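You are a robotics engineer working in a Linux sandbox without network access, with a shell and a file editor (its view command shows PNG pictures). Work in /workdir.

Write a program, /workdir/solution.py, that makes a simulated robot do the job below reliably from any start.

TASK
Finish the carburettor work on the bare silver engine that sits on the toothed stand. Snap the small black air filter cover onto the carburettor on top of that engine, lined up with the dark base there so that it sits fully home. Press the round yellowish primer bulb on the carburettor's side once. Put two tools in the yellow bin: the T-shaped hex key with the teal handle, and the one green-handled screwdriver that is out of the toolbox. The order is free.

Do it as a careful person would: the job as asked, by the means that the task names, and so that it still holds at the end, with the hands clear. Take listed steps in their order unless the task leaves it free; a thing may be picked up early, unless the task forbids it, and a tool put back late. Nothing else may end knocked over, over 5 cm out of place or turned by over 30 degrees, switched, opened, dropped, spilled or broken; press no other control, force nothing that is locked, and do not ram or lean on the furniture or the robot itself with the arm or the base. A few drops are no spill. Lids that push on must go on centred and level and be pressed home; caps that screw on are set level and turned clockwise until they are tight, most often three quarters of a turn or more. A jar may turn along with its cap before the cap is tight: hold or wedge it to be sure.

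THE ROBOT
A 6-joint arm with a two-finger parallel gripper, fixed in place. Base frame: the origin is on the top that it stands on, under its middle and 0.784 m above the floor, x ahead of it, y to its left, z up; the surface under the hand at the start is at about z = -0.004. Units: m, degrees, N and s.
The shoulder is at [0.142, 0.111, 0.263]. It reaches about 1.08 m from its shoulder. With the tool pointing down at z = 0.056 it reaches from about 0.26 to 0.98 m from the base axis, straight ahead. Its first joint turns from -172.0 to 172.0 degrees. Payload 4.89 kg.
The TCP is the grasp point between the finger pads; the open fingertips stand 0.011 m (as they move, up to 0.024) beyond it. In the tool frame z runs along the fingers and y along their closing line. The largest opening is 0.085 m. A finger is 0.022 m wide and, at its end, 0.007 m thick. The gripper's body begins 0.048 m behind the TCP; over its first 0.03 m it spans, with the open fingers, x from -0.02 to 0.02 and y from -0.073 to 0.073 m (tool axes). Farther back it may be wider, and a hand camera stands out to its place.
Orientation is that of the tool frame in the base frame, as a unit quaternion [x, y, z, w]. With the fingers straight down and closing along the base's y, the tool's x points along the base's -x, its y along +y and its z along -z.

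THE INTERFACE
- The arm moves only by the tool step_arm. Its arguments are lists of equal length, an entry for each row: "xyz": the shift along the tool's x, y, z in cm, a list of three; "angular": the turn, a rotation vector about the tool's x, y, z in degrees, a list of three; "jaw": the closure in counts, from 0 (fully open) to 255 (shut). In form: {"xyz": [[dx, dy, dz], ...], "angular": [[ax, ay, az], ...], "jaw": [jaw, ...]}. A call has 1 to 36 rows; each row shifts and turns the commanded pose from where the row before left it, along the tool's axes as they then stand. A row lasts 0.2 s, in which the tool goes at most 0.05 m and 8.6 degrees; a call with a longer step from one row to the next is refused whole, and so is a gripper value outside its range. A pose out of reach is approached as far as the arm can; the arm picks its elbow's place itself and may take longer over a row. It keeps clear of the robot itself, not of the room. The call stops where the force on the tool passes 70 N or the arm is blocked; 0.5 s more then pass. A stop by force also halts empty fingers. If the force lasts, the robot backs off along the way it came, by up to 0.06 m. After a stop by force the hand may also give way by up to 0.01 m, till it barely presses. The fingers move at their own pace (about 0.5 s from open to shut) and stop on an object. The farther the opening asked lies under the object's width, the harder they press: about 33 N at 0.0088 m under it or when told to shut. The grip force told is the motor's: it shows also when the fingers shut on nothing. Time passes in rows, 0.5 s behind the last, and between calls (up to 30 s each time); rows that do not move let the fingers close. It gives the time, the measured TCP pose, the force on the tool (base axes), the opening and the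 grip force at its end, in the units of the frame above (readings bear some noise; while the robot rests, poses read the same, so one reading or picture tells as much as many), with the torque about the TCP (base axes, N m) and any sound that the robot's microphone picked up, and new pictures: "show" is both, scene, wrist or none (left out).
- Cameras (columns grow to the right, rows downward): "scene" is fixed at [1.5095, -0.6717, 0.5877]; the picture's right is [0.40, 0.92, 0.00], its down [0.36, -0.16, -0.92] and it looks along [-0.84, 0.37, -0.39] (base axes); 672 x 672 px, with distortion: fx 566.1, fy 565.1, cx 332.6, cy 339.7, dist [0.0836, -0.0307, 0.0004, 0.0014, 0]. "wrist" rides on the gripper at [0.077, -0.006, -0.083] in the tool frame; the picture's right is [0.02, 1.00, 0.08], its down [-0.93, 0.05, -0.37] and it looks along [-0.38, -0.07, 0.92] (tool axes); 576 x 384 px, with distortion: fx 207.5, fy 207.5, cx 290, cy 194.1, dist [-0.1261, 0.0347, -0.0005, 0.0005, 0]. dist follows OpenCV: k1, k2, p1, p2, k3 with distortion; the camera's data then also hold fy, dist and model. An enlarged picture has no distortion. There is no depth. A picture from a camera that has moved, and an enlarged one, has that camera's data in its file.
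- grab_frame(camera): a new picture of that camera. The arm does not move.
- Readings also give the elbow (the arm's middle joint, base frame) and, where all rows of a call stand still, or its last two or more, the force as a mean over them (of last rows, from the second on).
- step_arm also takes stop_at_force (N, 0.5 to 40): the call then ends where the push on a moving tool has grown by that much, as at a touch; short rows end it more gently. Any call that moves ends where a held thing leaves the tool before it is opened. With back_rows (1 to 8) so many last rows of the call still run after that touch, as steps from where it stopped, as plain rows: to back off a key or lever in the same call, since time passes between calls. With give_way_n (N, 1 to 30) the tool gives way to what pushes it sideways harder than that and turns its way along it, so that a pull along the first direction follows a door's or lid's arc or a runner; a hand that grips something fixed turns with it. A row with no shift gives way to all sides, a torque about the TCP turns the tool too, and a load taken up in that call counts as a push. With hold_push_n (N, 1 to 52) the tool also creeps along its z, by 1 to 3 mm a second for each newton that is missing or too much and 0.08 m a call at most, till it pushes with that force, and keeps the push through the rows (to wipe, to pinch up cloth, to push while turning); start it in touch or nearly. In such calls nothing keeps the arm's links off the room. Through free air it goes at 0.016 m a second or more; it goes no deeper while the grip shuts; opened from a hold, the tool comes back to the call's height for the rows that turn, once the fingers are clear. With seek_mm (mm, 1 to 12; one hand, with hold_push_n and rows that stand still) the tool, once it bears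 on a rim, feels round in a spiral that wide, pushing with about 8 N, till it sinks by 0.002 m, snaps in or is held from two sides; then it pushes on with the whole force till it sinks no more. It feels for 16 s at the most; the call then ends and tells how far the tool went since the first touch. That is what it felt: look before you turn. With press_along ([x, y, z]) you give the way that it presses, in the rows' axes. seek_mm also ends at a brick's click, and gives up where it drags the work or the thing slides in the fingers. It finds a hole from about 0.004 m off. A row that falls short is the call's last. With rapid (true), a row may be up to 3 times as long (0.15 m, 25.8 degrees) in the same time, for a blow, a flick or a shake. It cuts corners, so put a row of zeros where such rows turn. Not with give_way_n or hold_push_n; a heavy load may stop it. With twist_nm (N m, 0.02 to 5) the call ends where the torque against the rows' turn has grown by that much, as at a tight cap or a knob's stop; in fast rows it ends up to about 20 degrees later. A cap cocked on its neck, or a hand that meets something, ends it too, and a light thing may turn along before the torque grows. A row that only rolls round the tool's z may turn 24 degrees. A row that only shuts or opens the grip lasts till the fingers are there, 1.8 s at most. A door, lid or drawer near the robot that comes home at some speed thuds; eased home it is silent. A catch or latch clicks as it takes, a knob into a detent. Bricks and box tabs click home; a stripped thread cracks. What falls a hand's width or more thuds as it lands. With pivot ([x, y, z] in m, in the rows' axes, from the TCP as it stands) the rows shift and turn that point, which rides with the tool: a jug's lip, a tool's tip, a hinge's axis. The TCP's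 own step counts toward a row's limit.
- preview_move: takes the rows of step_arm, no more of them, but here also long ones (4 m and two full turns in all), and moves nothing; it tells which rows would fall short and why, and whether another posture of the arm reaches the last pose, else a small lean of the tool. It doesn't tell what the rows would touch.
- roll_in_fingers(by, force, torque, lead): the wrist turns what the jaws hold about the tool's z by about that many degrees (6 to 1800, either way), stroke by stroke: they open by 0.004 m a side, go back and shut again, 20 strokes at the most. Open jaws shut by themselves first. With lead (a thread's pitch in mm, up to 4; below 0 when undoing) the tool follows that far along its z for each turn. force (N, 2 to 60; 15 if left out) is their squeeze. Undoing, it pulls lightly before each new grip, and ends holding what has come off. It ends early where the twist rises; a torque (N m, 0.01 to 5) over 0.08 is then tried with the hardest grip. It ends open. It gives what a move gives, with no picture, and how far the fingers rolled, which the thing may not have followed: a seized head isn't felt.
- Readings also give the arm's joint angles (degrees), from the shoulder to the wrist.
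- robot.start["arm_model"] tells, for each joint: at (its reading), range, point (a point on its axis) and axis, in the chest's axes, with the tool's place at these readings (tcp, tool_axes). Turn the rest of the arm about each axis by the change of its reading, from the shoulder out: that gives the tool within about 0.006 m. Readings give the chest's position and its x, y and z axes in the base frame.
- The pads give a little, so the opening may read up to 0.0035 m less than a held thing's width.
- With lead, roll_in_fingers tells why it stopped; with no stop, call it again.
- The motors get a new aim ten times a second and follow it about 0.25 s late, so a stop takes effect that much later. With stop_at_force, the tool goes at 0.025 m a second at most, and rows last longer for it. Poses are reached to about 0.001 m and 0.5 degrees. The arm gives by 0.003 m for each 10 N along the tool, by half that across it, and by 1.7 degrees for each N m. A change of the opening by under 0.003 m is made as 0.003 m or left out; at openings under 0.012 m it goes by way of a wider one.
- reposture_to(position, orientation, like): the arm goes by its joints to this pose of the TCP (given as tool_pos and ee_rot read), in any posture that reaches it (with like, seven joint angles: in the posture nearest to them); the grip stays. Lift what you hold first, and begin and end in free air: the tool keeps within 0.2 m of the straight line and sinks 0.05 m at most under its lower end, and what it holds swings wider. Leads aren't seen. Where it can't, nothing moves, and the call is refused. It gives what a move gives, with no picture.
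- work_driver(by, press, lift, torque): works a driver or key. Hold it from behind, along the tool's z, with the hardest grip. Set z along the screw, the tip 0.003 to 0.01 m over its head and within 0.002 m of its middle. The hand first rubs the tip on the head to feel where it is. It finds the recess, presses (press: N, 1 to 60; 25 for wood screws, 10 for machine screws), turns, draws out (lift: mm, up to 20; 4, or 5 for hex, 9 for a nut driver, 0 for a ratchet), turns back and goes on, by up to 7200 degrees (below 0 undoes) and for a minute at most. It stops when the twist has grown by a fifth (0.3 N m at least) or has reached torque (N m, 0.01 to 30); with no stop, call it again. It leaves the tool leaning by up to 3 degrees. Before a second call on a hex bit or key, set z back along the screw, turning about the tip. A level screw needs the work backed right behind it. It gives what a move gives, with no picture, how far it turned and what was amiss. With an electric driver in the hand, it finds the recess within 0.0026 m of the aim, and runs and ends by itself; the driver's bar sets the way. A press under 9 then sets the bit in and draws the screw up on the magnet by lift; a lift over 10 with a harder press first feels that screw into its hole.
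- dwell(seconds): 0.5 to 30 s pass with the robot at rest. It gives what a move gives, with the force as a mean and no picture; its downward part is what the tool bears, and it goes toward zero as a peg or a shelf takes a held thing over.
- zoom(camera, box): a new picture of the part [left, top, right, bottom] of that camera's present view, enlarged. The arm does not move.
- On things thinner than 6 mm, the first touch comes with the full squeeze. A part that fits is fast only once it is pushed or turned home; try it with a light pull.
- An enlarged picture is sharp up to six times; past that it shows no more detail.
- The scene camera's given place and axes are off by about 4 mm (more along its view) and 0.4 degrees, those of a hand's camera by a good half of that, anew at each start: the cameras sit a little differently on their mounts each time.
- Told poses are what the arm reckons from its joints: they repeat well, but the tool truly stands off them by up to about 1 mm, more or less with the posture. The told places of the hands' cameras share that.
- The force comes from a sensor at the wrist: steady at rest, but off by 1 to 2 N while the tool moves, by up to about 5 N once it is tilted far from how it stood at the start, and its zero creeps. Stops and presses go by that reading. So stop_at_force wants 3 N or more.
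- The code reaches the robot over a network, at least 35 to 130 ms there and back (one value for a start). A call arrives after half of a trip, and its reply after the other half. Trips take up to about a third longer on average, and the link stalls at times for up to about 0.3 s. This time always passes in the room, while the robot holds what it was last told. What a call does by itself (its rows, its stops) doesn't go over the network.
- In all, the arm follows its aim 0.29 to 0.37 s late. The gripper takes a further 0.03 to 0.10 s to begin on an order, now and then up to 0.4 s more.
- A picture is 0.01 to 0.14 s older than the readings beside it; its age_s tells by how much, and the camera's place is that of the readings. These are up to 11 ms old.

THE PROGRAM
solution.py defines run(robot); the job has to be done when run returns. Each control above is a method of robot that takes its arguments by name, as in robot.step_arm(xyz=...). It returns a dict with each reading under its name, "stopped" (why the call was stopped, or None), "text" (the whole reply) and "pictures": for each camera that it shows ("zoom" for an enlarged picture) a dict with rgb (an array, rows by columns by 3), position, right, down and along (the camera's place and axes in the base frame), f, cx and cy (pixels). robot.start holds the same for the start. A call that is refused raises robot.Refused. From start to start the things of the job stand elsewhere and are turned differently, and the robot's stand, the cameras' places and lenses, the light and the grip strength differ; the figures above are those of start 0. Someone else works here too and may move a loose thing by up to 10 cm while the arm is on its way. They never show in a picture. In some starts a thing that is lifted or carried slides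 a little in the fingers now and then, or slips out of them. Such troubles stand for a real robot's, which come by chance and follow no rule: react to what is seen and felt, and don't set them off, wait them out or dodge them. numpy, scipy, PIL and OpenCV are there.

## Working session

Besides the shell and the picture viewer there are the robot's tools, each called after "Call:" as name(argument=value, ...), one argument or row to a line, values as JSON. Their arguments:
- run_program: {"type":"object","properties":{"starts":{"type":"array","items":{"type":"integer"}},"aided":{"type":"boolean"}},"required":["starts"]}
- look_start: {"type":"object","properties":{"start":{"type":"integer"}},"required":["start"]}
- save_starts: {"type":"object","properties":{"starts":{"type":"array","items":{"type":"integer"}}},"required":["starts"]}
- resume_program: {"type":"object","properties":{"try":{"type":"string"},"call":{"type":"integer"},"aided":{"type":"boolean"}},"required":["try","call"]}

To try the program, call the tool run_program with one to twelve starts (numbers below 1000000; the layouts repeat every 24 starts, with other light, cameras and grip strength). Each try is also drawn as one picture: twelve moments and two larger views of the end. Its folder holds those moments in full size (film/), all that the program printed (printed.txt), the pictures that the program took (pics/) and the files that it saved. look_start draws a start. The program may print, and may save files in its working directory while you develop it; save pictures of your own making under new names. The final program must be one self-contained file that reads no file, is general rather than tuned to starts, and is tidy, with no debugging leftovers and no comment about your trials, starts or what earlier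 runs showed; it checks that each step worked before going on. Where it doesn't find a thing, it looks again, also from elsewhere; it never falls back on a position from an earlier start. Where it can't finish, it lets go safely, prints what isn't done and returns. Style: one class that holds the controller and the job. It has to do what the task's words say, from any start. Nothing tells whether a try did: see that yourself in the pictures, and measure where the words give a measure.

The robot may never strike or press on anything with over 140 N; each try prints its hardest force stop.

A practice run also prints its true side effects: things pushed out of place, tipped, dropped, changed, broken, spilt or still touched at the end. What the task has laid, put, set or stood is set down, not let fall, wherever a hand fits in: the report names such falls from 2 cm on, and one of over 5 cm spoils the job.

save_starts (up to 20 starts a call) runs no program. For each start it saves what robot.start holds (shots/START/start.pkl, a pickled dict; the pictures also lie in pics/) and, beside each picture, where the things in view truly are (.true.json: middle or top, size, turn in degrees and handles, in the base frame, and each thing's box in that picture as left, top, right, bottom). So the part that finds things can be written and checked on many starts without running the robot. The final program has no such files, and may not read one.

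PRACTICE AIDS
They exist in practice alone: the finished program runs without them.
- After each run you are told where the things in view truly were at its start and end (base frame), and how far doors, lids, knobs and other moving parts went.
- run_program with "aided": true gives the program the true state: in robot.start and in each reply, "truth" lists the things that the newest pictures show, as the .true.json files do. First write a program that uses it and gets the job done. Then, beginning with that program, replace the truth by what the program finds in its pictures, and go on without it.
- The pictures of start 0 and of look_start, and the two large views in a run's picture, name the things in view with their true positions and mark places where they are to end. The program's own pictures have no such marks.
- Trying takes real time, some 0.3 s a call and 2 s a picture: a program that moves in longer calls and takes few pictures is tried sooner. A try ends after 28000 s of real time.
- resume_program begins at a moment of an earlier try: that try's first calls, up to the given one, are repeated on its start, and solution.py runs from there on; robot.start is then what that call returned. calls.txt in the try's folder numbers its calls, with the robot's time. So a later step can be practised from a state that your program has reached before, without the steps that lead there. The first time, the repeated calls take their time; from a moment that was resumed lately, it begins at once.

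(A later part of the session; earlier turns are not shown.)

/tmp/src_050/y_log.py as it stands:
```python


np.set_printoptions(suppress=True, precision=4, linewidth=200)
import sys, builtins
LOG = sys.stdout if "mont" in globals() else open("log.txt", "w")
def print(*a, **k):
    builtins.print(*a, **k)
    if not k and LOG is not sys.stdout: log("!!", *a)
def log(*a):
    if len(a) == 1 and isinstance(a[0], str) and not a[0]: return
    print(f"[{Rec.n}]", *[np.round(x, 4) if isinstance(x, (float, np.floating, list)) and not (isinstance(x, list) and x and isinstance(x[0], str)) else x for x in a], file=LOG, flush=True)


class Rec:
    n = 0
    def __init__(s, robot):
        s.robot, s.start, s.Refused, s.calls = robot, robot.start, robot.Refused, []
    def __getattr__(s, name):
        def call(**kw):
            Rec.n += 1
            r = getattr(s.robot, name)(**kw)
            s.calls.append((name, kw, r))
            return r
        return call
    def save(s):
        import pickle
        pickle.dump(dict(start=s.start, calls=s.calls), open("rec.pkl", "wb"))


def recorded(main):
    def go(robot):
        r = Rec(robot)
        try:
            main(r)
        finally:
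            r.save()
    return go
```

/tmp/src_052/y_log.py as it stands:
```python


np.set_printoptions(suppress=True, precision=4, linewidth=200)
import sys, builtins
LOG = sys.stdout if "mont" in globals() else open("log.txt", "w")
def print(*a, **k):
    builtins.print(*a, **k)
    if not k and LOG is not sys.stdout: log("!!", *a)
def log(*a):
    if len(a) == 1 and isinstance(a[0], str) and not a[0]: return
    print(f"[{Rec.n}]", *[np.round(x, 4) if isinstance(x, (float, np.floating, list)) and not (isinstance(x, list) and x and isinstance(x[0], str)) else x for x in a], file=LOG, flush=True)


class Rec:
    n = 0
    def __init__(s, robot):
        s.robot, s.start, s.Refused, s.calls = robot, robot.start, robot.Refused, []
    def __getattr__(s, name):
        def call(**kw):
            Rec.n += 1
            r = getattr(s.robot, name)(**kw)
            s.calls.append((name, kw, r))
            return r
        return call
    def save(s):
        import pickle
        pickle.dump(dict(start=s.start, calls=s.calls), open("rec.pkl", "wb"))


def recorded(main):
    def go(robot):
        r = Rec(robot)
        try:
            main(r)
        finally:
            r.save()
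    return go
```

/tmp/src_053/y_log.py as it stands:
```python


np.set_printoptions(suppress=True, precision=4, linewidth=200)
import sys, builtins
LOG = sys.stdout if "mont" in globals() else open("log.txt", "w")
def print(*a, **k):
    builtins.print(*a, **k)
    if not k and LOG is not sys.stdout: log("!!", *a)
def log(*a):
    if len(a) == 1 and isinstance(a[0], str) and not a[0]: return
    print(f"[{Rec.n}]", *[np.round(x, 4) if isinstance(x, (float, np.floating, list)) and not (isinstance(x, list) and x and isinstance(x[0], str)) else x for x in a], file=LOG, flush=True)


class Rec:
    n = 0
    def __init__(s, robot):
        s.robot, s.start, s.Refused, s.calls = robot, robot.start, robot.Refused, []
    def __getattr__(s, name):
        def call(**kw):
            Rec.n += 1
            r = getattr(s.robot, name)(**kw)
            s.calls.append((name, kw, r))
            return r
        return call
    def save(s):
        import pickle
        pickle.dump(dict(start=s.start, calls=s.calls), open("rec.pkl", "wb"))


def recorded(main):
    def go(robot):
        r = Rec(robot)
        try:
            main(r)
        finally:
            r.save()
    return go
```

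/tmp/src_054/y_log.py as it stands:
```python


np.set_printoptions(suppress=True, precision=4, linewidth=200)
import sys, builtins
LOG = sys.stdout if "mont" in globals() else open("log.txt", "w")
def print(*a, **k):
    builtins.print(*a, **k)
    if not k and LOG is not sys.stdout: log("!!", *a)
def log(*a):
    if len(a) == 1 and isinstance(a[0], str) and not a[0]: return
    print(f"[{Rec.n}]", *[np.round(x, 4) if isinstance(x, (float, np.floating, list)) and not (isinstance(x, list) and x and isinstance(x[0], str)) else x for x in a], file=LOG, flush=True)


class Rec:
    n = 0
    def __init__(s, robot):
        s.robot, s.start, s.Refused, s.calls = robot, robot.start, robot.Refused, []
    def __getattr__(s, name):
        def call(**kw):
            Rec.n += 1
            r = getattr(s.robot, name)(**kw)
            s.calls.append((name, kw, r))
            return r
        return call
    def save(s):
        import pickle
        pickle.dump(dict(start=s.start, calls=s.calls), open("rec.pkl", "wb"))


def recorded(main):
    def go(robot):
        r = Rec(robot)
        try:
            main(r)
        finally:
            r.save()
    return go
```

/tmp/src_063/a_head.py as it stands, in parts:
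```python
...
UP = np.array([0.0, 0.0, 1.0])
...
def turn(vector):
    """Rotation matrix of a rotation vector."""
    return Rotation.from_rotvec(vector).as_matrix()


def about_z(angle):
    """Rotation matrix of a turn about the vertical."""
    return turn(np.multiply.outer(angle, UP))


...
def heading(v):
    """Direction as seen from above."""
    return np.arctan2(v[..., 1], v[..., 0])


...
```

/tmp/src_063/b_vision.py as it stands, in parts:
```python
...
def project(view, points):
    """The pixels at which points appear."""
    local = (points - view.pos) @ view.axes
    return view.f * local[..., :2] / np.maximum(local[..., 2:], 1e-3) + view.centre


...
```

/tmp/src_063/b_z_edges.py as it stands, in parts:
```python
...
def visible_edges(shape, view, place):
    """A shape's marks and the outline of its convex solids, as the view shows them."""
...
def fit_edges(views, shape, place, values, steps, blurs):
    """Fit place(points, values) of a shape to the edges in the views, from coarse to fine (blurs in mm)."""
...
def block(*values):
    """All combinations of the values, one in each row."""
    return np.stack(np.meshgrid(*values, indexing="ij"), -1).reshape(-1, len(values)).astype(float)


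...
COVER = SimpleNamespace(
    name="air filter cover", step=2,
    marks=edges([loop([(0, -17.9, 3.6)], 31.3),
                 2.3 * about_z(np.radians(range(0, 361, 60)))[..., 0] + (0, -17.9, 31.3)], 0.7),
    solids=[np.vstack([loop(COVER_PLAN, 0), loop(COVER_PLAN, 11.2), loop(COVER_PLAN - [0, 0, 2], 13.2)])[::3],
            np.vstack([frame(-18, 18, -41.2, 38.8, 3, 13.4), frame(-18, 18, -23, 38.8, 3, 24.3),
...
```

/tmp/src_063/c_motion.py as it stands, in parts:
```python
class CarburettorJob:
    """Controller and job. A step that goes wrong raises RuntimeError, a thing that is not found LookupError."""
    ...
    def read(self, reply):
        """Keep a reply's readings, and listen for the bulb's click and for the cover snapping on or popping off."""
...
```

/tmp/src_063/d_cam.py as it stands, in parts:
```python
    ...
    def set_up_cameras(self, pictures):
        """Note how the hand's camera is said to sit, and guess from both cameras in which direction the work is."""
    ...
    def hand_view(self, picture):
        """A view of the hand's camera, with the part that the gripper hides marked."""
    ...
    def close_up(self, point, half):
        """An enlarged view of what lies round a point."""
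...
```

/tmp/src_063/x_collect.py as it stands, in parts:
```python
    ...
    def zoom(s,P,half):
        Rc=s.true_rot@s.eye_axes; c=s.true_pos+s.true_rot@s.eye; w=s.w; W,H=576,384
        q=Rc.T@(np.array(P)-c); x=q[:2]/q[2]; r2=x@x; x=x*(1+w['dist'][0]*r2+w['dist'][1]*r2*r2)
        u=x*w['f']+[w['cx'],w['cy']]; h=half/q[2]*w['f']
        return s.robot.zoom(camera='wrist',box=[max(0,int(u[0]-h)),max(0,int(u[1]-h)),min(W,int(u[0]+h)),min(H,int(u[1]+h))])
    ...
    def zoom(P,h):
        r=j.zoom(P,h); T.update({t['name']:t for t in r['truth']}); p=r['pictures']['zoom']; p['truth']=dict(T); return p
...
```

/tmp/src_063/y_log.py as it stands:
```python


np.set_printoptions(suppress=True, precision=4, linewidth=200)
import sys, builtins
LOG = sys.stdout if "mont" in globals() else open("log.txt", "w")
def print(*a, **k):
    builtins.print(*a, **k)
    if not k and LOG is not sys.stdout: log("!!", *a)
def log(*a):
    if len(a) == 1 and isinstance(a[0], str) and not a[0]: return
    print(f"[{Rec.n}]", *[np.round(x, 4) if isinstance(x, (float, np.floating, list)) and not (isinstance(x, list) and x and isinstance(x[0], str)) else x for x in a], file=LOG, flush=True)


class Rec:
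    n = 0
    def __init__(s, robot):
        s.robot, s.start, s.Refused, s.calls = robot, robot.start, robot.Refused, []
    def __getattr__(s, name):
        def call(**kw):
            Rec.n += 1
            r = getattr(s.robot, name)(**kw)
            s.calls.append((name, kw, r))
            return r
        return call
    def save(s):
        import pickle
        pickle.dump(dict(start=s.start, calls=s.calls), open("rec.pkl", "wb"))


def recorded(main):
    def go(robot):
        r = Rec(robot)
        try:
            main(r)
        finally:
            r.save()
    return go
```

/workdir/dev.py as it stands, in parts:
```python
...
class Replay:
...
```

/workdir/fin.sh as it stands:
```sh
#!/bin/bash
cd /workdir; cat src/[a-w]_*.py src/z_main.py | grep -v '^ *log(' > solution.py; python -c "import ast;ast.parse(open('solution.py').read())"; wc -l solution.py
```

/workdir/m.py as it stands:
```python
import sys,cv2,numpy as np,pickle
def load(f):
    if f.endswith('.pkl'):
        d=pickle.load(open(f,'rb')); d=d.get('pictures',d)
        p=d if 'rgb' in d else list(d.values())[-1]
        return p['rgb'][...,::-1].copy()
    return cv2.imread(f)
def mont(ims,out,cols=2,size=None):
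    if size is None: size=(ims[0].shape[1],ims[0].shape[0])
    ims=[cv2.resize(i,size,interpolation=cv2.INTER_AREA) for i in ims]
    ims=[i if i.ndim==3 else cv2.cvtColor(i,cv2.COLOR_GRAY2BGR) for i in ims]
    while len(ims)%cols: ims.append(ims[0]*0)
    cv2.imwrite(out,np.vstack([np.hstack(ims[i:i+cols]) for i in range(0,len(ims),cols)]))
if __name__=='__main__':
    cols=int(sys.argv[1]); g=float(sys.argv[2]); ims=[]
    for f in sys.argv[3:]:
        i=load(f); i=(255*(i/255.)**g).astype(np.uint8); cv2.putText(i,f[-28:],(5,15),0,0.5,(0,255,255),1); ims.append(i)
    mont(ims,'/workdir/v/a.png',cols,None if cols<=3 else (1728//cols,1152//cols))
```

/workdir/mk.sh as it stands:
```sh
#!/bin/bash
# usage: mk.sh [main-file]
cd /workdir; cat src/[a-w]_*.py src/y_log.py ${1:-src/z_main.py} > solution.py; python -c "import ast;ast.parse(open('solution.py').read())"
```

```bash
cd /workdir && cat trk.py; cat > t_yaw2.py <<'EOF'
import pickle,glob,numpy as np,sys
from scipy.spatial.transform import Rotation as R
for run in sys.argv[1:]:
    d=pickle.load(open(f'runs/{run}/rec.pkl','rb')); print(run)
    N=len(d['calls'])
    for i,(n,k,r) in list(enumerate(d['calls']))[-26:]:
        T={t['name']:t for t in r.get('truth') or []}
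        c=T.get('air filter cover'); b=T.get('carburettor')
        s=''
        if 'ee_rot' in r:
            M=R.from_quat(r['ee_rot']).as_matrix(); s=f"{np.round(r['tool_pos'],4)} hy {np.degrees(np.arctan2(M[1,1],M[0,1])):.1f} z {M[2,2]:.2f} w {r['width']} F {r['contact_force']} {r.get('heard')}"
        print(i+1,n,s,c and (c['centre'],c['yaw'],c['tilt']),b and b['yaw'])
EOF
python t_yaw2.py 036_start55 038_start12 | cut -c1-200
```

```text
from dev import *
import sys
s=int(sys.argv[1]); R=Replay(s); a,b=(int(x) for x in sys.argv[2:4]); j=CarburettorJob(R)
N=dict(carb='carburettor',key='four millimetre tee hex key',drv='short green screwdriver',bin='parts bin',cov='air filter cover',eng='bare engine')
last={}
for i,(n,k,r) in enumerate(R.calls):
    if 'tool_pos' in r: j.read(r)
    if a<=i+1<=b and n!='step_arm':
        for q in sys.argv[4:]:
            t=tr(r,N.get(q,q))
            if t and last.get(q)!=(t['centre'],t.get('yaw')):
                last[q]=(t['centre'],t.get('yaw')); d=(np.array(t['centre'])-j.true_pos)@j.true_rot
                print(i+1,q,t['centre'],t.get('yaw'),t.get('tilt'),t.get('foot_top_z'),*(('in hand',(d*1000).round(1),j.width) if np.linalg.norm(d)<0.08 else ()))
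036_start55
103 step_arm [ 0.4717 -0.2223  0.3188] hy 54.9 z -1.00 w 0.0605 F [-1.0, -0.3, -0.6] None ([0.473, -0.223, 0.315], -124.0, 1) 56.0
104 step_arm [ 0.4716 -0.2222  0.3165] hy 54.9 z -1.00 w 0.0605 F [-0.9, -0.1, -0.3] None ([0.473, -0.223, 0.313], -124.0, 1) 56.0
105 step_arm [ 0.4718 -0.222   0.3139] hy 54.9 z -1.00 w 0.0605 F [-0.5, -0.3, -0.3] None ([0.473, -0.223, 0.31], -124.0, 1) 56.0
106 step_arm [ 0.4718 -0.2222  0.3107] hy 54.9 z -1.00 w 0.0605 F [-0.4, -0.4, -0.1] None ([0.473, -0.223, 0.307], -124.0, 1) 56.0
107 step_arm [ 0.4717 -0.2223  0.3085] hy 54.9 z -1.00 w 0.0605 F [-0.3, -1.1, -0.2] None ([0.473, -0.223, 0.305], -124.0, 1) 56.0
108 step_arm [ 0.4717 -0.2222  0.3065] hy 54.9 z -1.00 w 0.0605 F [-0.8, -1.2, 0.1] None ([0.473, -0.223, 0.303], -124.0, 1) 56.0
109 step_arm [ 0.4718 -0.2222  0.3044] hy 54.9 z -0.99 w 0.0605 F [-0.2, -0.7, 2.8] None ([0.473, -0.223, 0.301], -124.0, 1) 56.0
110 step_arm [ 0.4714 -0.2224  0.3042] hy 54.9 z -0.99 w 0.0605 F [-0.2, -0.3, 7.4] None ([0.472, -0.223, 0.301], -124.0, 1) 56.0
111 grab_frame  ([0.472, -0.223, 0.301], -124.0, 1) 56.0
112 step_arm [ 0.4699 -0.2214  0.3043] hy 54.9 z -0.99 w 0.0605 F [0.1, -1.1, 3.0] None ([0.471, -0.222, 0.301], -124.0, 1) 56.0
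113 step_arm [ 0.4702 -0.2207  0.3035] hy 54.9 z -0.99 w 0.074 F [-0.5, -0.8, -0.3] None ([0.471, -0.222, 0.301], -124.0, 0) 56.0
114 step_arm [ 0.4702 -0.2207  0.3036] hy 54.9 z -0.99 w 0.074 F [-0.2, -0.9, -0.1] None ([0.471, -0.222, 0.301], -124.0, 0) 56.0
115 grab_frame  ([0.471, -0.222, 0.301], -124.0, 0) 56.0
116 step_arm [ 0.4698 -0.2203  0.3383] hy 54.9 z -0.99 w 0.074 F [-0.8, -0.4, -0.8] None ([0.471, -0.222, 0.301], -124.0, 0) 56.0
117 step_arm [ 0.4698 -0.2204  0.3388] hy 54.9 z -0.99 w 0.0 F [-0.4, -0.4, 1.6] None ([0.474, -0.22, 0.301], -118.0, 0) 56.0
118 grab_frame  ([0.474, -0.22, 0.301], -118.0, 0) 56.0
119 step_arm [ 0.4698 -0.2205  0.3387] hy 54.9 z -0.99 w 0.0 F [-0.3, -0.4, 6.9] None ([0.474, -0.22, 0.301], -118.0, 0) 56.0
120 grab_frame  ([0.474, -0.22, 0.301], -118.0, 0) 56.0
121 step_arm [ 0.4698 -0.2207  0.3384] hy 54.9 z -0.99 w 0.0 F [-1.5, 0.2, 11.5] None ([0.474, -0.22, 0.301], -118.0, 1) 56.0
122 grab_frame  ([0.474, -0.22, 0.301], -118.0, 1) 56.0
123 step_arm [ 0.4697 -0.221   0.3375] hy 54.9 z -0.99 w 0.0 F [-2.0, 0.5, 14.8] snap ([0.474, -0.22, 0.3], -118.0, 0) 56.0
124 grab_frame  ([0.474, -0.22, 0.3], -118.0, 0) 56.0
125 step_arm [ 0.4697 -0.2212  0.3374] hy 54.9 z -0.99 w 0.0 F [-2.5, 1.1, 21.5] None ([0.474, -0.22, 0.3], -118.0, 1) 56.0
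126 grab_frame  ([0.474, -0.22, 0.3], -118.0, 1) 56.0
127 step_arm [ 0.4698 -0.2214  0.3374] hy 54.9 z -0.99 w 0.0 F [-3.1, 2.0, 26.1] None ([0.474, -0.22, 0.3], -118.0, 1) 56.0
128 grab_frame  ([0.474, -0.22, 0.3], -118.0, 1) 56.0
038_start12
98 zoom  ([0.844, -0.223, 0.293], 104.0, 1) -77.0
99 step_arm [ 0.8368 -0.2229  0.3696] hy -76.2 z -1.00 w 0.0744 F [0.3, -1.2, 0.0] None ([0.844, -0.223, 0.293], 104.0, 1) -77.0
100 step_arm [ 0.8367 -0.2232  0.299 ] hy -76.2 z -1.00 w 0.0744 F [-0.6, -0.9, 0.3] None ([0.844, -0.223, 0.293], 104.0, 1) -77.0
101 step_arm [ 0.8367 -0.2232  0.299 ] hy -76.2 z -1.00 w 0.0653 F [-0.4, -0.9, 0.4] None ([0.844, -0.222, 0.293], 104.0, 0) -77.0
102 step_arm [ 0.8367 -0.2232  0.299 ] hy -76.2 z -1.00 w 0.0653 F [-0.7, -0.9, 0.5] None ([0.844, -0.222, 0.293], 104.0, 0) -77.0
103 step_arm [ 0.837  -0.2246  0.3008] hy -76.2 z -1.00 w 0.0653 F [-0.3, -0.4, 0.1] None ([0.844, -0.222, 0.293], 104.0, 0) -77.0
104 step_arm [ 0.8379 -0.2251  0.3018] hy -76.2 z -1.00 w 0.0653 F [-0.3, -0.2, 0.2] None ([0.844, -0.222, 0.293], 104.0, 0) -77.0
105 step_arm [ 0.8379 -0.2251  0.3019] hy -76.2 z -1.00 w 0.0617 F [-0.3, -0.3, 0.5] None ([0.845, -0.223, 0.293], 105.0, 1) -77.0
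106 step_arm [ 0.8379 -0.2251  0.3019] hy -76.2 z -1.00 w 0.0617 F [-0.3, -0.4, 0.4] None ([0.845, -0.223, 0.293], 105.0, 1) -77.0
107 step_arm [ 0.8376 -0.2251  0.3092] hy -76.2 z -1.00 w 0.0617 F [0.1, -0.4, -0.2] None ([0.845, -0.222, 0.301], 105.0, 1) -77.0
108 step_arm [ 0.8363 -0.2279  0.3069] hy -77.8 z -1.00 w 0.0617 F [-0.2, -0.5, 0.0] None ([0.843, -0.225, 0.299], 104.0, 1) -77.0
109 step_arm [ 0.8363 -0.2293  0.3091] hy -77.8 z -1.00 w 0.0617 F [0.0, -0.7, 0.0] None ([0.843, -0.227, 0.3], 104.0, 1) -77.0
110 step_arm [ 0.8363 -0.2293  0.3091] hy -77.8 z -1.00 w 0.0617 F [0.0, -0.6, -0.3] None ([0.843, -0.227, 0.3], 104.0, 1) -77.0
111 step_arm [ 0.8364 -0.2292  0.307 ] hy -77.8 z -1.00 w 0.0617 F [0.4, -0.4, 0.2] None ([0.843, -0.227, 0.298], 104.0, 1) -82.0
112 step_arm [ 0.8364 -0.2294  0.3052] hy -77.8 z -1.00 w 0.0617 F [0.3, -0.6, 1.6] None ([0.843, -0.227, 0.297], 104.0, 1) -82.0
113 step_arm [ 0.8364 -0.2294  0.3049] hy -77.8 z -1.00 w 0.0617 F [-0.3, -0.3, 5.6] None ([0.843, -0.227, 0.296], 104.0, 1) -82.0
114 step_arm [ 0.8364 -0.2295  0.3047] hy -77.8 z -1.00 w 0.0617 F [-0.3, -0.7, 9.2] None ([0.843, -0.227, 0.296], 104.0, 1) -81.0
115 step_arm [ 0.8367 -0.2294  0.3047] hy -77.8 z -1.00 w 0.0617 F [-0.7, -0.3, 13.0] None ([0.843, -0.227, 0.296], 104.0, 1) -81.0
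116 step_arm [ 0.8365 -0.2296  0.3033] hy -77.8 z -1.00 w 0.0617 F [-2.0, -0.4, 16.4] None ([0.843, -0.227, 0.296], 104.0, 5) -81.0
117 step_arm [ 0.8364 -0.2296  0.3031] hy -77.8 z -1.00 w 0.0617 F [-1.8, 0.0, 20.3] None ([0.842, -0.227, 0.296], 104.0, 5) -81.0
118 step_arm [ 0.8359 -0.2294  0.3024] hy -77.8 z -1.00 w 0.0617 F [-3.0, 0.7, 23.4] snap ([0.842, -0.227, 0.295], 104.0, 4) -81.0
119 step_arm [ 0.8361 -0.2291  0.3034] hy -78.0 z -1.00 w 0.0617 F [5.6, -4.9, 5.5] None ([0.843, -0.227, 0.295], 104.0, 1) -82.0
120 step_arm [ 0.8363 -0.2292  0.3037] hy -78.0 z -1.00 w 0.0744 F [-0.5, -0.6, 0.6] None ([0.844, -0.227, 0.295], 103.0, 0) -82.0
121 step_arm [ 0.8354 -0.2271  0.3704] hy -78.0 z -1.00 w 0.0744 F [-0.2, -0.5, -0.1] None ([0.844, -0.227, 0.295], 103.0, 0) -82.0
122 step_arm [ 0.8354 -0.2274  0.4006] hy -78.0 z -1.00 w 0.0744 F [-0.1, -0.5, -0.3] None ([0.844, -0.227, 0.295], 103.0, 0) -82.0
123 grab_frame  ([0.844, -0.227, 0.295], 103.0, 0) -82.0
```

```bash
cd /workdir && cat > x5.py <<'EOF'


def run(robot):
    import pickle
    r = robot.start
    M = Rotation.from_quat(r["ee_rot"]).as_matrix()
    print(r["tool_pos"], "hy", np.degrees(heading(M[:, 1])), M[:, 2], r["width"])
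    p = robot.grab_frame(camera="wrist")
    for t in p["truth"]:
        if t["name"] in ("air filter cover", "carburettor"):
            print(t, (np.array(t["centre"]) - r["tool_pos"]) @ M)
    pickle.dump((r, p, robot.zoom(camera="wrist", box=[180, 170, 440, 384])), open("held.pkl", "wb"))
EOF
./mk.sh x5.py
```

```text
(no output)
```

Call:
resume_program(
  try="064_start338",
  call=211,
  aided=true,
)

```text
start 338: the program ran to its end; ended at 394 s after 2 calls; force stops 0; side effects: filter cover is still touched; picture: runs/065_start338/film.png
truly, at the start (base frame, m): carburettor middle [0.517, -0.13, 0.269], turned 62.0 degrees; primer bulb middle [0.525, -0.088, 0.266], slid to -0.0 (shut 0.0, open 0.006); four millimetre tee hex key middle [0.759, 0.103, 0.008], turned -86.0 degrees; parts bin middle [0.879, -0.537, 0.061], turned 31.0 degrees; short green screwdriver middle [0.971, -0.234, 0.008], turned -105.0 degrees; right carburettor screw middle [0.503, -0.103, 0.266], turned 62.0 degrees; throttle lever middle [0.493, -0.097, 0.266], turned to -0.0 degrees (shut 0.0, open 60.0); left carburettor screw middle [0.516, -0.13, 0.266], turned 62.0 degrees; choke lever middle [0.548, -0.15, 0.278], turned to 0.0 degrees (shut 0.0, open 40.0); intake block middle [0.51, -0.116, 0.241], turned 62.0 degrees; spark plug middle [0.451, -0.077, 0.189], turned 62.0 degrees; starter cup middle [0.538, -0.141, 0.201], turned to 0.0 degrees (shut 0.0, open 360.0); bare engine middle [0.523, -0.136, 0.205], turned 62.0 degrees; stop switch wire middle [0.447, -0.202, 0.211]; sprocket engine stand middle [0.52, -0.121, 0.07], turned 97.0 degrees
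truly, at the end (base frame, m): carburettor middle [0.516, -0.131, 0.269], turned 62.0 degrees; primer bulb middle [0.524, -0.09, 0.266], slid to -0.0 (shut 0.0, open 0.006); parts bin middle [0.886, -0.536, 0.061], turned 31.0 degrees; air filter cover middle [0.52, -0.139, 0.305], turned -122.0 degrees; choke lever middle [0.547, -0.152, 0.278], turned to 0.0 degrees (shut 0.0, open 40.0); throttle lever middle [0.492, -0.098, 0.266], turned to -0.0 degrees (shut 0.0, open 60.0); intake block middle [0.509, -0.117, 0.241], turned 62.0 degrees; starter cup middle [0.538, -0.141, 0.201], turned to -0.0 degrees (shut 0.0, open 360.0); bare engine middle [0.523, -0.136, 0.205], turned 62.0 degrees; stop switch wire middle [0.447, -0.203, 0.211]; spark plug middle [0.451, -0.078, 0.189], turned 62.0 degrees; sprocket engine stand middle [0.52, -0.121, 0.07], turned 97.0 degrees; oily cotton rag middle [0.723, -0.041, 0.014]; slotted cylinder cover middle [0.326, -0.399, 0.026], turned 79.0 degrees
truly, parts that move: primer bulb slides from 0 (shut) to 6 (open) mm: -0 at the start, -0 to 6 on the way, -0 at the end; throttle lever turns from 0 (shut) to 60 (open) degrees: -0 at the start, -0 to -0 on the way, -0 at the end; choke lever turns from 0 (shut) to 40 (open) degrees: 0 at the start, 0 to 0 on the way, 0 at the end; starter cup turns from 0 (shut) to 360 (open) degrees: 0 at the start, 0 to 0 on the way, -0 at the end; teal pliers handle turns from 0 (shut) to 32 (open) degrees: -0 at the start, -0 to -0 on the way, -0 at the end
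[0.5266, -0.1427, 0.3191] hy 61.61016951894496 [-0.1831  0.0956 -0.9784] 0.06
{'name': 'carburettor', 'centre': [0.516, -0.131, 0.269], 'size': [0.069, 0.089, 0.037], 'yaw': 62.0, 'tilt': 1, 'foot_top_z': [0.25, 0.288]} [0.0042 0.0054 0.0521]
{'name': 'air filter cover', 'centre': [0.52, -0.139, 0.305], 'size': [0.064, 0.082, 0.027], 'yaw': -122.0, 'tilt': 4, 'foot_top_z': [0.288, 0.322]} [0.0045 0.0002 0.0154]
```

```bash
cd /workdir && ls runs/065_start338 runs/065_start338/pics && python - <<'EOF'
import cv2,glob
from m import mont
fs=sorted(glob.glob('runs/065_start338/pics/*.png'))[-2:]
mont([cv2.resize(cv2.imread(f),(640,480)) for f in fs],'v/a.png',2)
EOF
```

```text
runs/065_start338:
calls.txt
film
film.png
held.pkl
log.txt
pics
printed.txt
solution.py

runs/065_start338/pics:
247_wrist.json
247_wrist.png
248_zoom.json
248_zoom.png
```

View /workdir/v/a.png

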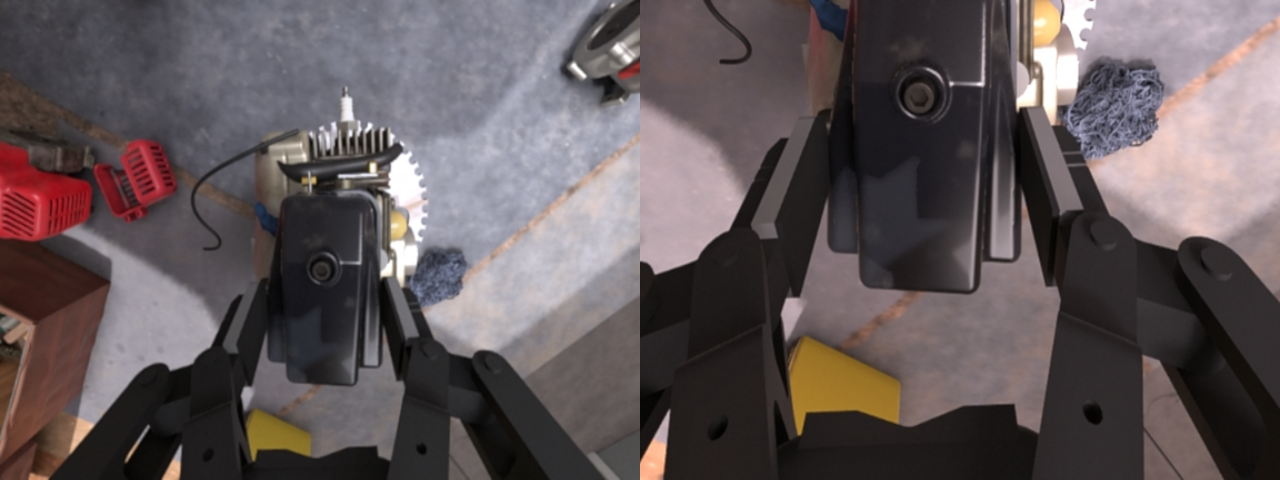

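```bash
cd /workdir && cat x1.py src/y_log.py lg.sh && cat > t_held.py <<'EOF'
exec(open('dev.py').read())
r,p,z=pickle.load(open('runs/065_start338/held.pkl','rb'))
st=Replay(330,'061').start
st=dict(st); st.update({k:r[k] for k in ('tool_pos','ee_rot','width')}); st['pictures']=dict(st['pictures'],wrist=p['pictures']['wrist'])
j=CarburettorJob(SimpleNamespace(start=st))
ims=[]
for pic in (p['pictures']['wrist'],z['pictures']['zoom']):
    view=j.hand_view(pic)
    rot=about_z(np.radians(-118.4)); pos=np.array([0.5195,-0.138,0.296])
    def place(points,v): return ((points-0.02*UP)@turn(v[3:]).T+0.02*UP+v[:3])@rot.T+pos
    t=time.time()
    fits=[fit_edges([view],COVER,place,np.r_[0,0,dz,a,0,0],[1,1,2,40,40,20],[2,1.2,0.5]) for dz,a in block((0,-0.005),(-0.1,0,0.1))]
    print(time.time()-t)
    for v,m in fits: print(v[:3]*1000,np.degrees(v[3:]),m)
    b=max(fits,key=lambda f:f[1])[0]; im=view.rgb.copy()
    print(place(np.array([0,0,0.0135]),b))
    for e in project(view,place(visible_edges(COVER,view,lambda p:place(p,b)),b)): cv2.line(im,tuple(e[0].astype(int)),tuple(e[1].astype(int)),(255,0,0),1)
    ims.append(cv2.resize(im,(720,540))[...,::-1])
mont(ims,'v/a.png',2)
EOF
python t_held.py
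```

```text
@recorded
def run(robot):
    CarburettorJob(robot).run()


np.set_printoptions(suppress=True, precision=4, linewidth=200)
import sys, builtins
LOG = sys.stdout if "mont" in globals() else open("log.txt", "w")
def print(*a, **k):
    builtins.print(*a, **k)
    if not k and LOG is not sys.stdout: log("!!", *a)
def log(*a):
    if len(a) == 1 and isinstance(a[0], str) and not a[0]: return
    print(f"[{Rec.n}]", *[np.round(x, 4) if isinstance(x, (float, np.floating, list)) and not (isinstance(x, list) and x and isinstance(x[0], str)) else x for x in a], file=LOG, flush=True)


class Rec:
    n = 0
    def __init__(s, robot):
        s.robot, s.start, s.Refused, s.calls = robot, robot.start, robot.Refused, []
    def __getattr__(s, name):
        def call(**kw):
            Rec.n += 1
            r = getattr(s.robot, name)(**kw)
            s.calls.append((name, kw, r))
            return r
        return call
    def save(s):
        import pickle
        pickle.dump(dict(start=s.start, calls=s.calls), open("rec.pkl", "wb"))


def recorded(main):
    def go(robot):
        r = Rec(robot)
        try:
            main(r)
        finally:
            r.save()
    return go
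#!/bin/bash
grep -v "push\|cover off\|check bin\|^  \|Traceback\|^$\|^Lookup" runs/$1_start$2/log.txt | sed 's/air filter cover/cov/;s/np.float64//;s/array//g' | cut -c1-${3:-110}
0.9479947090148926
[ 1.8945  5.6337 -3.8259] [-4.8347  3.4682 -3.4014] 0.8274625538903497
[ 3.1197  5.7974 -6.1112] [-2.2834  3.1639 -4.1206] 0.8318910066072752
[ 1.6096  3.6794 -5.4558] [ 0.8519  2.0094 -3.2042] 0.8513454791717909
[ 2.7756  5.5801 -5.6153] [-2.643   2.6053 -4.5645] 0.8342327382971882
[ 3.0557  5.755  -6.033 ] [-2.3213  3.0688 -4.2711] 0.8356053126351454
[ 1.8722  3.7509 -5.4009] [ 0.4703  3.2928 -3.1098] 0.8637609200407754
[ 0.5221 -0.1411  0.3041]
0.991457462310791
[ 1.6241  4.5893 -3.6576] [-3.3951  3.224  -3.7582] 1.0752536210574302
[ 1.7848  5.2721 -2.9098] [-5.3854  3.3111 -3.5416] 0.8840350723854802
[ 1.489  -0.6174 -1.2823] [ 1.9282  5.7244 -1.3927] 0.6742488458072836
[ 1.6213  4.323  -3.3089] [-3.4552  3.2114 -3.6828] 1.0808251893487915
[ 1.2415  1.8737 -1.9698] [-1.369   1.9452 -4.7746] 1.0600483959571352
[ 1.1067  1.6992 -1.6531] [-1.5219  1.7701 -4.966 ] 1.0453831837439809
[ 0.5224 -0.141   0.3062]
```

View /workdir/v/a.png

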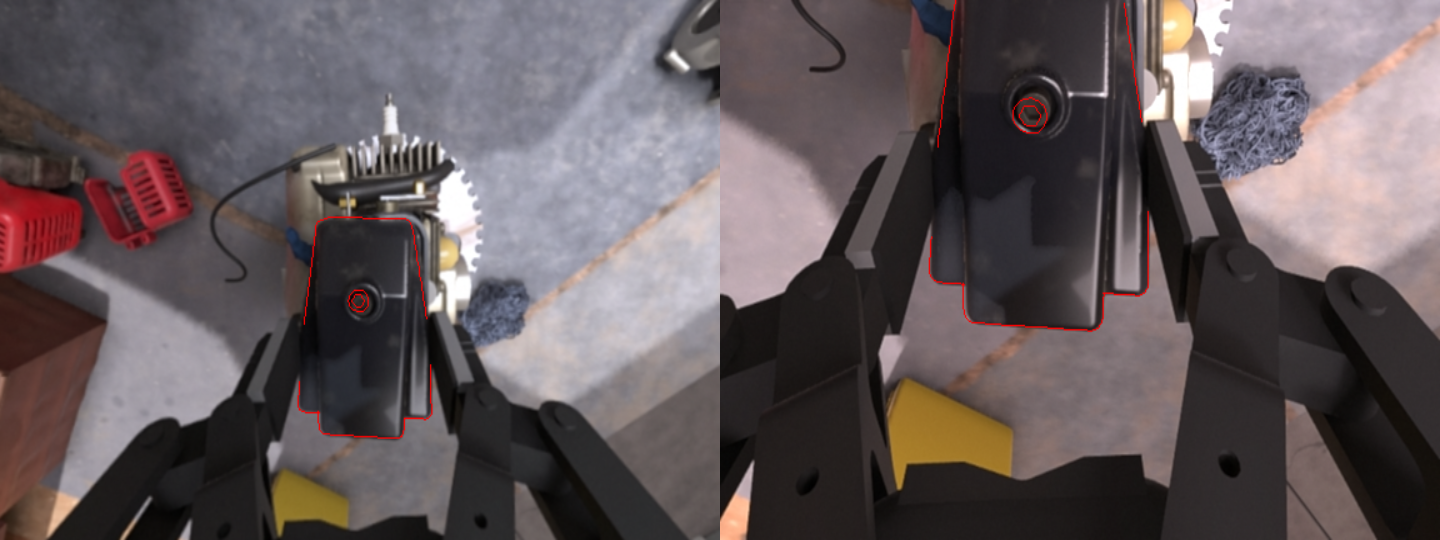

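Call:
resume_program(
  try="064_start338",
  call=208,
  aided=true,
)

```text
start 338: the program ran to its end; ended at 384 s after 2 calls; force stops 0; side effects: filter cover is still touched; picture: runs/066_start338/film.png
truly, at the start (base frame, m): carburettor middle [0.517, -0.13, 0.269], turned 62.0 degrees; primer bulb middle [0.525, -0.088, 0.266], slid to -0.0 (shut 0.0, open 0.006); four millimetre tee hex key middle [0.759, 0.103, 0.008], turned -86.0 degrees; parts bin middle [0.879, -0.537, 0.061], turned 31.0 degrees; short green screwdriver middle [0.971, -0.234, 0.008], turned -105.0 degrees; right carburettor screw middle [0.503, -0.103, 0.266], turned 62.0 degrees; throttle lever middle [0.493, -0.097, 0.266], turned to -0.0 degrees (shut 0.0, open 60.0); left carburettor screw middle [0.516, -0.13, 0.266], turned 62.0 degrees; choke lever middle [0.548, -0.15, 0.278], turned to 0.0 degrees (shut 0.0, open 40.0); intake block middle [0.51, -0.116, 0.241], turned 62.0 degrees; spark plug middle [0.451, -0.077, 0.189], turned 62.0 degrees; starter cup middle [0.538, -0.141, 0.201], turned to 0.0 degrees (shut 0.0, open 360.0); bare engine middle [0.523, -0.136, 0.205], turned 62.0 degrees; stop switch wire middle [0.447, -0.202, 0.211]; sprocket engine stand middle [0.52, -0.121, 0.07], turned 97.0 degrees
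truly, at the end (base frame, m): carburettor middle [0.515, -0.131, 0.269], turned 62.0 degrees; primer bulb middle [0.524, -0.09, 0.266], slid to -0.0 (shut 0.0, open 0.006); parts bin middle [0.886, -0.536, 0.061], turned 31.0 degrees; air filter cover middle [0.385, -0.29, 0.013], turned 100.0 degrees; slotted cylinder cover middle [0.326, -0.399, 0.026], turned 79.0 degrees; stop switch wire middle [0.447, -0.203, 0.211]; sprocket engine stand middle [0.52, -0.121, 0.07], turned 97.0 degrees; engine cover middle [0.265, -0.502, 0.102], turned 39.0 degrees; red engine middle [0.245, -0.508, 0.062], turned 39.0 degrees; bare engine middle [0.523, -0.136, 0.205], turned 62.0 degrees; starter cup middle [0.538, -0.141, 0.201], turned to -0.0 degrees (shut 0.0, open 360.0); intake block middle [0.509, -0.117, 0.241], turned 62.0 degrees; spark plug boot middle [0.23, -0.544, 0.16], turned 39.0 degrees; ignition lead middle [0.188, -0.526, 0.142]; choke lever middle [0.547, -0.151, 0.278], turned to 0.0 degrees (shut 0.0, open 40.0); oily cotton rag middle [0.723, -0.041, 0.014]
truly, parts that move: primer bulb slides from 0 (shut) to 6 (open) mm: -0 at the start, -0 to 6 on the way, -0 at the end; throttle lever turns from 0 (shut) to 60 (open) degrees: -0 at the start, -0 to -0 on the way, -0 at the end; choke lever turns from 0 (shut) to 40 (open) degrees: 0 at the start, 0 to 0 on the way, 0 at the end; starter cup turns from 0 (shut) to 360 (open) degrees: 0 at the start, 0 to 0 on the way, -0 at the end; teal pliers handle turns from 0 (shut) to 32 (open) degrees: -0 at the start, -0 to -0 on the way, -0 at the end
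[0.3749, -0.2918, 0.0219] hy -79.38718287407798 [ 0.2005  0.0366 -0.979 ] 0.0624
{'name': 'carburettor', 'centre': [0.515, -0.131, 0.269], 'size': [0.069, 0.089, 0.037], 'yaw': 62.0, 'tilt': 0, 'foot_top_z': [0.251, 0.288]} [ 0.2142 -0.132  -0.2079]
{'name': 'air filter cover', 'centre': [0.385, -0.29, 0.013], 'size': [0.064, 0.082, 0.027], 'yaw': 100.0, 'tilt': 0, 'foot_top_z': [0.0, 0.027]} [0.0082 0.0001 0.0108]
```

```bash
cd /workdir && cat > t_w.py <<'EOF'
import pickle,glob,numpy as np,re
from scipy.spatial.transform import Rotation as R
# for each carry of the cover: width at grip / after lift / at the seat; cover's yaw against the hand at the end
for f in sorted(glob.glob('runs/0[4-6]*_start*/rec.pkl')):
    if int(f[5:8])<44: continue
    L=open(f.replace('rec.pkl','log.txt')).read().splitlines()
    ev=[(int(re.match(r'\[(\d+)\]',l)[1]),l) for l in L if re.match(r'\[\d+\] (gripped air|push)',l)]
    d=None; out=[]
    for (a,la),(b,lb) in zip(ev,ev[1:]):
        if 'gripped' in la and 'push' in lb and b-a<9:
            d=d or pickle.load(open(f,'rb'))
            out.append([round(d['calls'][i-1][2]['width']*1000,1) for i in (a,a+1,b)])
    if d:
        y=None
        for n,k,r in d['calls'][::-1][:2]:
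            T={t['name']:t for t in r.get('truth') or []}
            if 'air filter cover' in T and 'carburettor' in T: y=(T['air filter cover']['yaw']-T['carburettor']['yaw'])%360-180
        if len(out)>1 or y is None or abs(y)>1 or max(o[0]-o[2] for o in out)>0.4 or out[-1][2]<61: print(f[5:-8],out,y)
EOF
timeout 570 python t_w.py
```

```text
045_start100 [[60.0, 60.0, 60.0]] 0.0
045_start118 [[58.0, 58.0, 58.0]] -1.0
045_start142 [[60.3, 60.3, 60.3]] 0.0
045_start96 [[62.4, 62.4, 62.4]] -2.0
045_start99 [[62.1, 62.1, 57.3], [61.4, 61.4, 61.4]] -1.0
046_start119 [[60.5, 60.5, 60.5]] -1.0
047_start103 [[62.1, 62.1, 62.1]] -2.0
047_start104 [[57.3, 57.3, 57.3]] 0.0
047_start105 [[61.6, 61.6, 61.6]] -2.0
047_start114 [[62.4, 62.4, 62.4]] None
047_start191 [[62.0, 62.0, 62.0]] -2.0
048_start108 [[61.2, 61.2, 60.1]] 3.0
048_start138 [[62.5, 62.5, 62.5]] -2.0
048_start162 [[60.2, 60.2, 57.0], [61.4, 61.4, 61.4]] 0.0
048_start215 [[60.3, 60.3, 58.1], [61.1, 61.1, 61.1]] 0.0
049_start109 [[61.9, 61.9, 59.5]] 0.0
049_start110 [[58.1, 58.1, 56.3], [61.6, 61.6, 61.6]] -1.0
049_start111 [[60.0, 60.0, 60.0]] 0.0
049_start112 [[59.5, 59.5, 59.5]] -1.0
049_start115 [[61.6, 61.6, 59.8]] -2.0
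049_start116 [[61.6, 61.6, 60.0]] 1.0
049_start117 [[62.5, 62.5, 60.7]] -1.0
050_start121 [[61.9, 61.9, 60.4]] 0.0
050_start123 [[62.7, 62.7, 62.7], [61.9, 61.9, 61.9], [61.6, 61.6, 61.6]] 0.0
050_start124 [[58.0, 58.0, 58.0]] -2.0
050_start125 [[60.7, 60.7, 59.2]] 0.0
050_start126 [[62.4, 62.4, 62.4], [61.4, 61.4, 61.4]] 0.0
050_start127 [[62.4, 62.4, 60.8], [61.6, 61.6, 61.6], [62.0, 62.0, 62.0]] -1.0
050_start128 [[57.2, 57.2, 57.2]] -1.0
050_start130 [[60.4, 60.4, 55.5], [61.6, 61.6, 61.6]] -1.0
050_start131 [[62.5, 62.5, 62.5]] -2.0
052_start305 [[60.8, 60.8, 60.8]] -1.0
052_start306 [[62.4, 62.4, 62.4]] None
053_start185 [[62.2, 62.2, 58.1]] 0.0
053_start263 [[61.9, 61.9, 60.5]] 0.0
053_start305 [[62.4, 62.4, 62.4]] None
053_start306 [[62.4, 62.4, 59.9], [61.6, 61.6, 61.6]] 0.0
054_start144 [[60.5, 60.5, 60.5]] 0.0
054_start145 [[57.7, 57.7, 57.7]] -2.0
054_start148 [[57.6, 57.6, 56.4], [61.6, 61.6, 61.6]] 0.0
054_start149 [[61.1, 61.1, 58.9]] -1.0
054_start152 [[57.5, 57.5, 57.5]] 0.0
057_start330 [[62.4, 62.4, 60.8]] 1.0
061_start1042 [[62.4, 62.4, 59.2], [61.5, 61.5, 61.5]] 0.0
061_start1319 [[62.3, 62.3, 62.3]] 2.0
062_start330 [[62.0, 62.0, 59.5], [61.6, 61.6, 61.6], [62.4, 62.4, 62.4], [61.2, 61.2, 61.2], [62.4, 62.4, 62.4]] 1.0
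063_start330 [[62.8, 62.8, 59.5]] 0.0
```

```bash
cd /workdir && ./fin.sh && cmp solution.py /tmp/solution_063.py && echo same && ls runs | tail -5 && grep -n "gripped air\|push" runs/061_start1042/log.txt runs/057_start330/log.txt runs/054_start149/log.txt runs/053_start185/log.txt runs/048_start108/log.txt | awk -F'[][]' '{print $1,$2,substr($3,1,30)}' | awk '/gripped/{print; getline; print}'
```

```text
1649 solution.py
same
064_start345
064_start346
064_start347
065_start338
066_start338
runs/061_start1042/log.txt:34: 144  gripped air filter cover 0.06
runs/061_start1042/log.txt:35: 150  push 6.0899 
runs/061_start1042/log.txt:57: 188  gripped air filter cover 0.06
runs/061_start1042/log.txt:58: 192  push 5.8761 
runs/057_start330/log.txt:56: 147  gripped air filter cover 0.06
runs/057_start330/log.txt:57: 153  push 5.7986 
runs/054_start149/log.txt:34: 141  gripped air filter cover 0.06
runs/054_start149/log.txt:35: 147  push 7.3957 
runs/053_start185/log.txt:34: 150  gripped air filter cover 0.06
runs/053_start185/log.txt:35: 156  push 10.1887 
runs/048_start108/log.txt:34: 148  gripped air filter cover 0.06
runs/048_start108/log.txt:35: 155  push 6.9804 
```

```bash
cd /workdir && cat > x5.py <<'EOF'


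def run(robot):
    import pickle
    r = robot.start
    p = robot.grab_frame(camera="wrist")
    j = CarburettorJob.__new__(CarburettorJob); j.robot = robot; j.clicked = False; j.read(r); j.pos, j.rot = j.true_pos, j.true_rot
    j.shoulder = np.zeros(3); j.set_up_cameras(dict(wrist=p["pictures"]["wrist"], scene=p["pictures"]["wrist"]))
    rec = Rec(robot); j.robot = rec
    c = [t for t in p["truth"] if t["name"] == "air filter cover"][0]
    j.close_up(np.array(c["centre"]), 0.06)
    pickle.dump((r, p, rec.calls[-1][2]), open("held.pkl", "wb"))
EOF
./mk.sh x5.py
```

```text
(no output)
```

Call:
resume_program(
  try="061_start1042",
  call=146,
  aided=true,
)

```text
start 1042: the program ran to its end; ended at 339 s after 2 calls; force stops 0; side effects: filter cover is still touched; picture: runs/067_start1042/film.png
truly, at the start (base frame, m): carburettor middle [0.419, -0.61, 0.268], turned -122.0 degrees; primer bulb middle [0.408, -0.651, 0.264], slid to -0.0 (shut 0.0, open 0.006); four millimetre tee hex key middle [0.174, -1.061, 0.007], turned -55.0 degrees; parts bin middle [0.068, -0.503, 0.057], turned -7.0 degrees; short green screwdriver middle [0.183, -0.482, 0.007], turned -99.0 degrees
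truly, at the end (base frame, m): carburettor middle [0.42, -0.609, 0.268], turned -121.0 degrees; primer bulb middle [0.409, -0.65, 0.264], slid to -0.0 (shut 0.0, open 0.006); four millimetre tee hex key middle [0.058, -0.469, 0.011], turned 112.0 degrees; parts bin middle [0.068, -0.503, 0.057], turned -7.0 degrees; short green screwdriver middle [0.019, -0.533, 0.01], turned -106.0 degrees; air filter cover middle [0.42, -0.602, 0.323], turned 59.0 degrees; choke lever middle [0.39, -0.587, 0.277], turned to 0.0 degrees (shut 0.0, open 40.0); throttle lever middle [0.442, -0.644, 0.264], turned to -0.0 degrees (shut 0.0, open 60.0); intake block middle [0.425, -0.624, 0.239], turned -121.0 degrees; starter cup middle [0.398, -0.598, 0.2], turned to -0.0 degrees (shut 0.0, open 360.0); bare engine middle [0.413, -0.604, 0.204], turned -121.0 degrees; stop switch wire middle [0.492, -0.541, 0.21]; spark plug middle [0.482, -0.666, 0.188], turned -121.0 degrees; sprocket engine stand middle [0.414, -0.619, 0.068], turned -87.0 degrees; oily cotton rag middle [0.207, -0.687, 0.013]; slotted cylinder cover middle [0.616, -0.352, 0.024], turned -103.0 degrees
truly, parts that move: primer bulb slides from 0 (shut) to 6 (open) mm: -0 at the start, -0 to 6 on the way, -0 at the end; choke lever turns from 0 (shut) to 40 (open) degrees: 0 at the start, 0 to 0 on the way, 0 at the end; throttle lever turns from 0 (shut) to 60 (open) degrees: -0 at the start, -0 to -0 on the way, -0 at the end; starter cup turns from 0 (shut) to 360 (open) degrees: 0 at the start, 0 to 0 on the way, -0 at the end
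```

Call:
resume_program(
  try="053_start185",
  call=152,
  aided=true,
)

```text
start 185: the program ran to its end; ended at 264 s after 2 calls; force stops 0; side effects: filter cover is still touched; picture: runs/068_start185/film.png
truly, at the start (base frame, m): carburettor middle [0.853, -0.359, 0.267], turned -82.0 degrees; primer bulb middle [0.87, -0.398, 0.264], slid to -0.0 (shut 0.0, open 0.006); four millimetre tee hex key middle [0.787, -0.715, 0.006], turned -70.0 degrees; parts bin middle [0.344, -0.193, 0.06], turned 152.0 degrees; short green screwdriver middle [0.539, -0.562, 0.006], turned -159.0 degrees; tin lid middle [0.607, 0.117, 0.092], turned -32.0 degrees; wire brush middle [0.633, 0.136, 0.079], turned 126.0 degrees; sealant tube middle [0.61, 0.143, 0.071], turned -47.0 degrees
truly, at the end (base frame, m): carburettor middle [0.853, -0.358, 0.267], turned -82.0 degrees; primer bulb middle [0.871, -0.397, 0.264], slid to -0.0 (shut 0.0, open 0.006); parts bin middle [0.344, -0.193, 0.06], turned 152.0 degrees; air filter cover middle [0.847, -0.355, 0.322], turned 97.0 degrees; choke lever middle [0.816, -0.36, 0.276], turned to 0.0 degrees (shut 0.0, open 40.0); intake block middle [0.866, -0.366, 0.239], turned -82.0 degrees; starter cup middle [0.828, -0.363, 0.199], turned to -0.0 degrees (shut 0.0, open 360.0); bare engine middle [0.844, -0.359, 0.203], turned -82.0 degrees; stop switch wire middle [0.867, -0.26, 0.209]; sprocket engine stand middle [0.855, -0.369, 0.068], turned -47.0 degrees; oily cotton rag middle [0.737, -0.552, 0.012]
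truly, parts that move: primer bulb slides from 0 (shut) to 6 (open) mm: -0 at the start, -0 to 6 on the way, -0 at the end; choke lever turns from 0 (shut) to 40 (open) degrees: 0 at the start, 0 to 0 on the way, 0 at the end; starter cup turns from 0 (shut) to 360 (open) degrees: 0 at the start, 0 to 0 on the way, -0 at the end; toolbox lid turns from 0 (shut) to 180 (open) degrees: 180 at the start, 180 to 180 on the way, 180 at the end
```

Call:
resume_program(
  try="048_start108",
  call=151,
  aided=true,
)

```text
start 108: the program ran to its end; ended at 320 s after 2 calls; force stops 0; side effects: filter cover is still touched; picture: runs/069_start108/film.png
truly, at the start (base frame, m): carburettor middle [0.849, -0.231, 0.261], turned -78.0 degrees; primer bulb middle [0.87, -0.268, 0.258], slid to -0.0 (shut 0.0, open 0.006); four millimetre tee hex key middle [0.757, -0.697, 0.0], turned 76.0 degrees; parts bin middle [0.306, -0.284, 0.052], turned 124.0 degrees; short green screwdriver middle [0.696, -0.485, 0.0], turned 132.0 degrees
truly, at the end (base frame, m): carburettor middle [0.85, -0.229, 0.261], turned -78.0 degrees; primer bulb middle [0.87, -0.266, 0.258], slid to -0.0 (shut 0.0, open 0.006); parts bin middle [0.306, -0.284, 0.052], turned 124.0 degrees; air filter cover middle [0.844, -0.222, 0.32], turned 103.0 degrees; choke lever middle [0.813, -0.234, 0.27], turned to 0.0 degrees (shut 0.0, open 40.0); left carburettor screw middle [0.85, -0.23, 0.258], turned -77.0 degrees; right carburettor screw middle [0.877, -0.241, 0.258], turned -77.0 degrees; throttle lever middle [0.889, -0.239, 0.258], turned to -0.0 degrees (shut 0.0, open 60.0); intake block middle [0.864, -0.236, 0.233], turned -77.0 degrees; starter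 cup middle [0.826, -0.237, 0.194], turned to 0.0 degrees (shut 0.0, open 360.0); bare engine middle [0.841, -0.231, 0.197], turned -77.0 degrees; stop switch wire middle [0.854, -0.13, 0.204]; spark plug middle [0.934, -0.227, 0.182], turned -77.0 degrees; sprocket engine stand middle [0.852, -0.241, 0.062], turned -43.0 degrees; oily cotton rag middle [0.749, -0.433, 0.006]
truly, parts that move: primer bulb slides from 0 (shut) to 6 (open) mm: -0 at the start, -0 to 6 on the way, -0 at the end; choke lever turns from 0 (shut) to 40 (open) degrees: 0 at the start, 0 to 0 on the way, 0 at the end; throttle lever turns from 0 (shut) to 60 (open) degrees: -0 at the start, -0 to -0 on the way, -0 at the end; starter cup turns from 0 (shut) to 360 (open) degrees: 0 at the start, 0 to 0 on the way, 0 at the end
```

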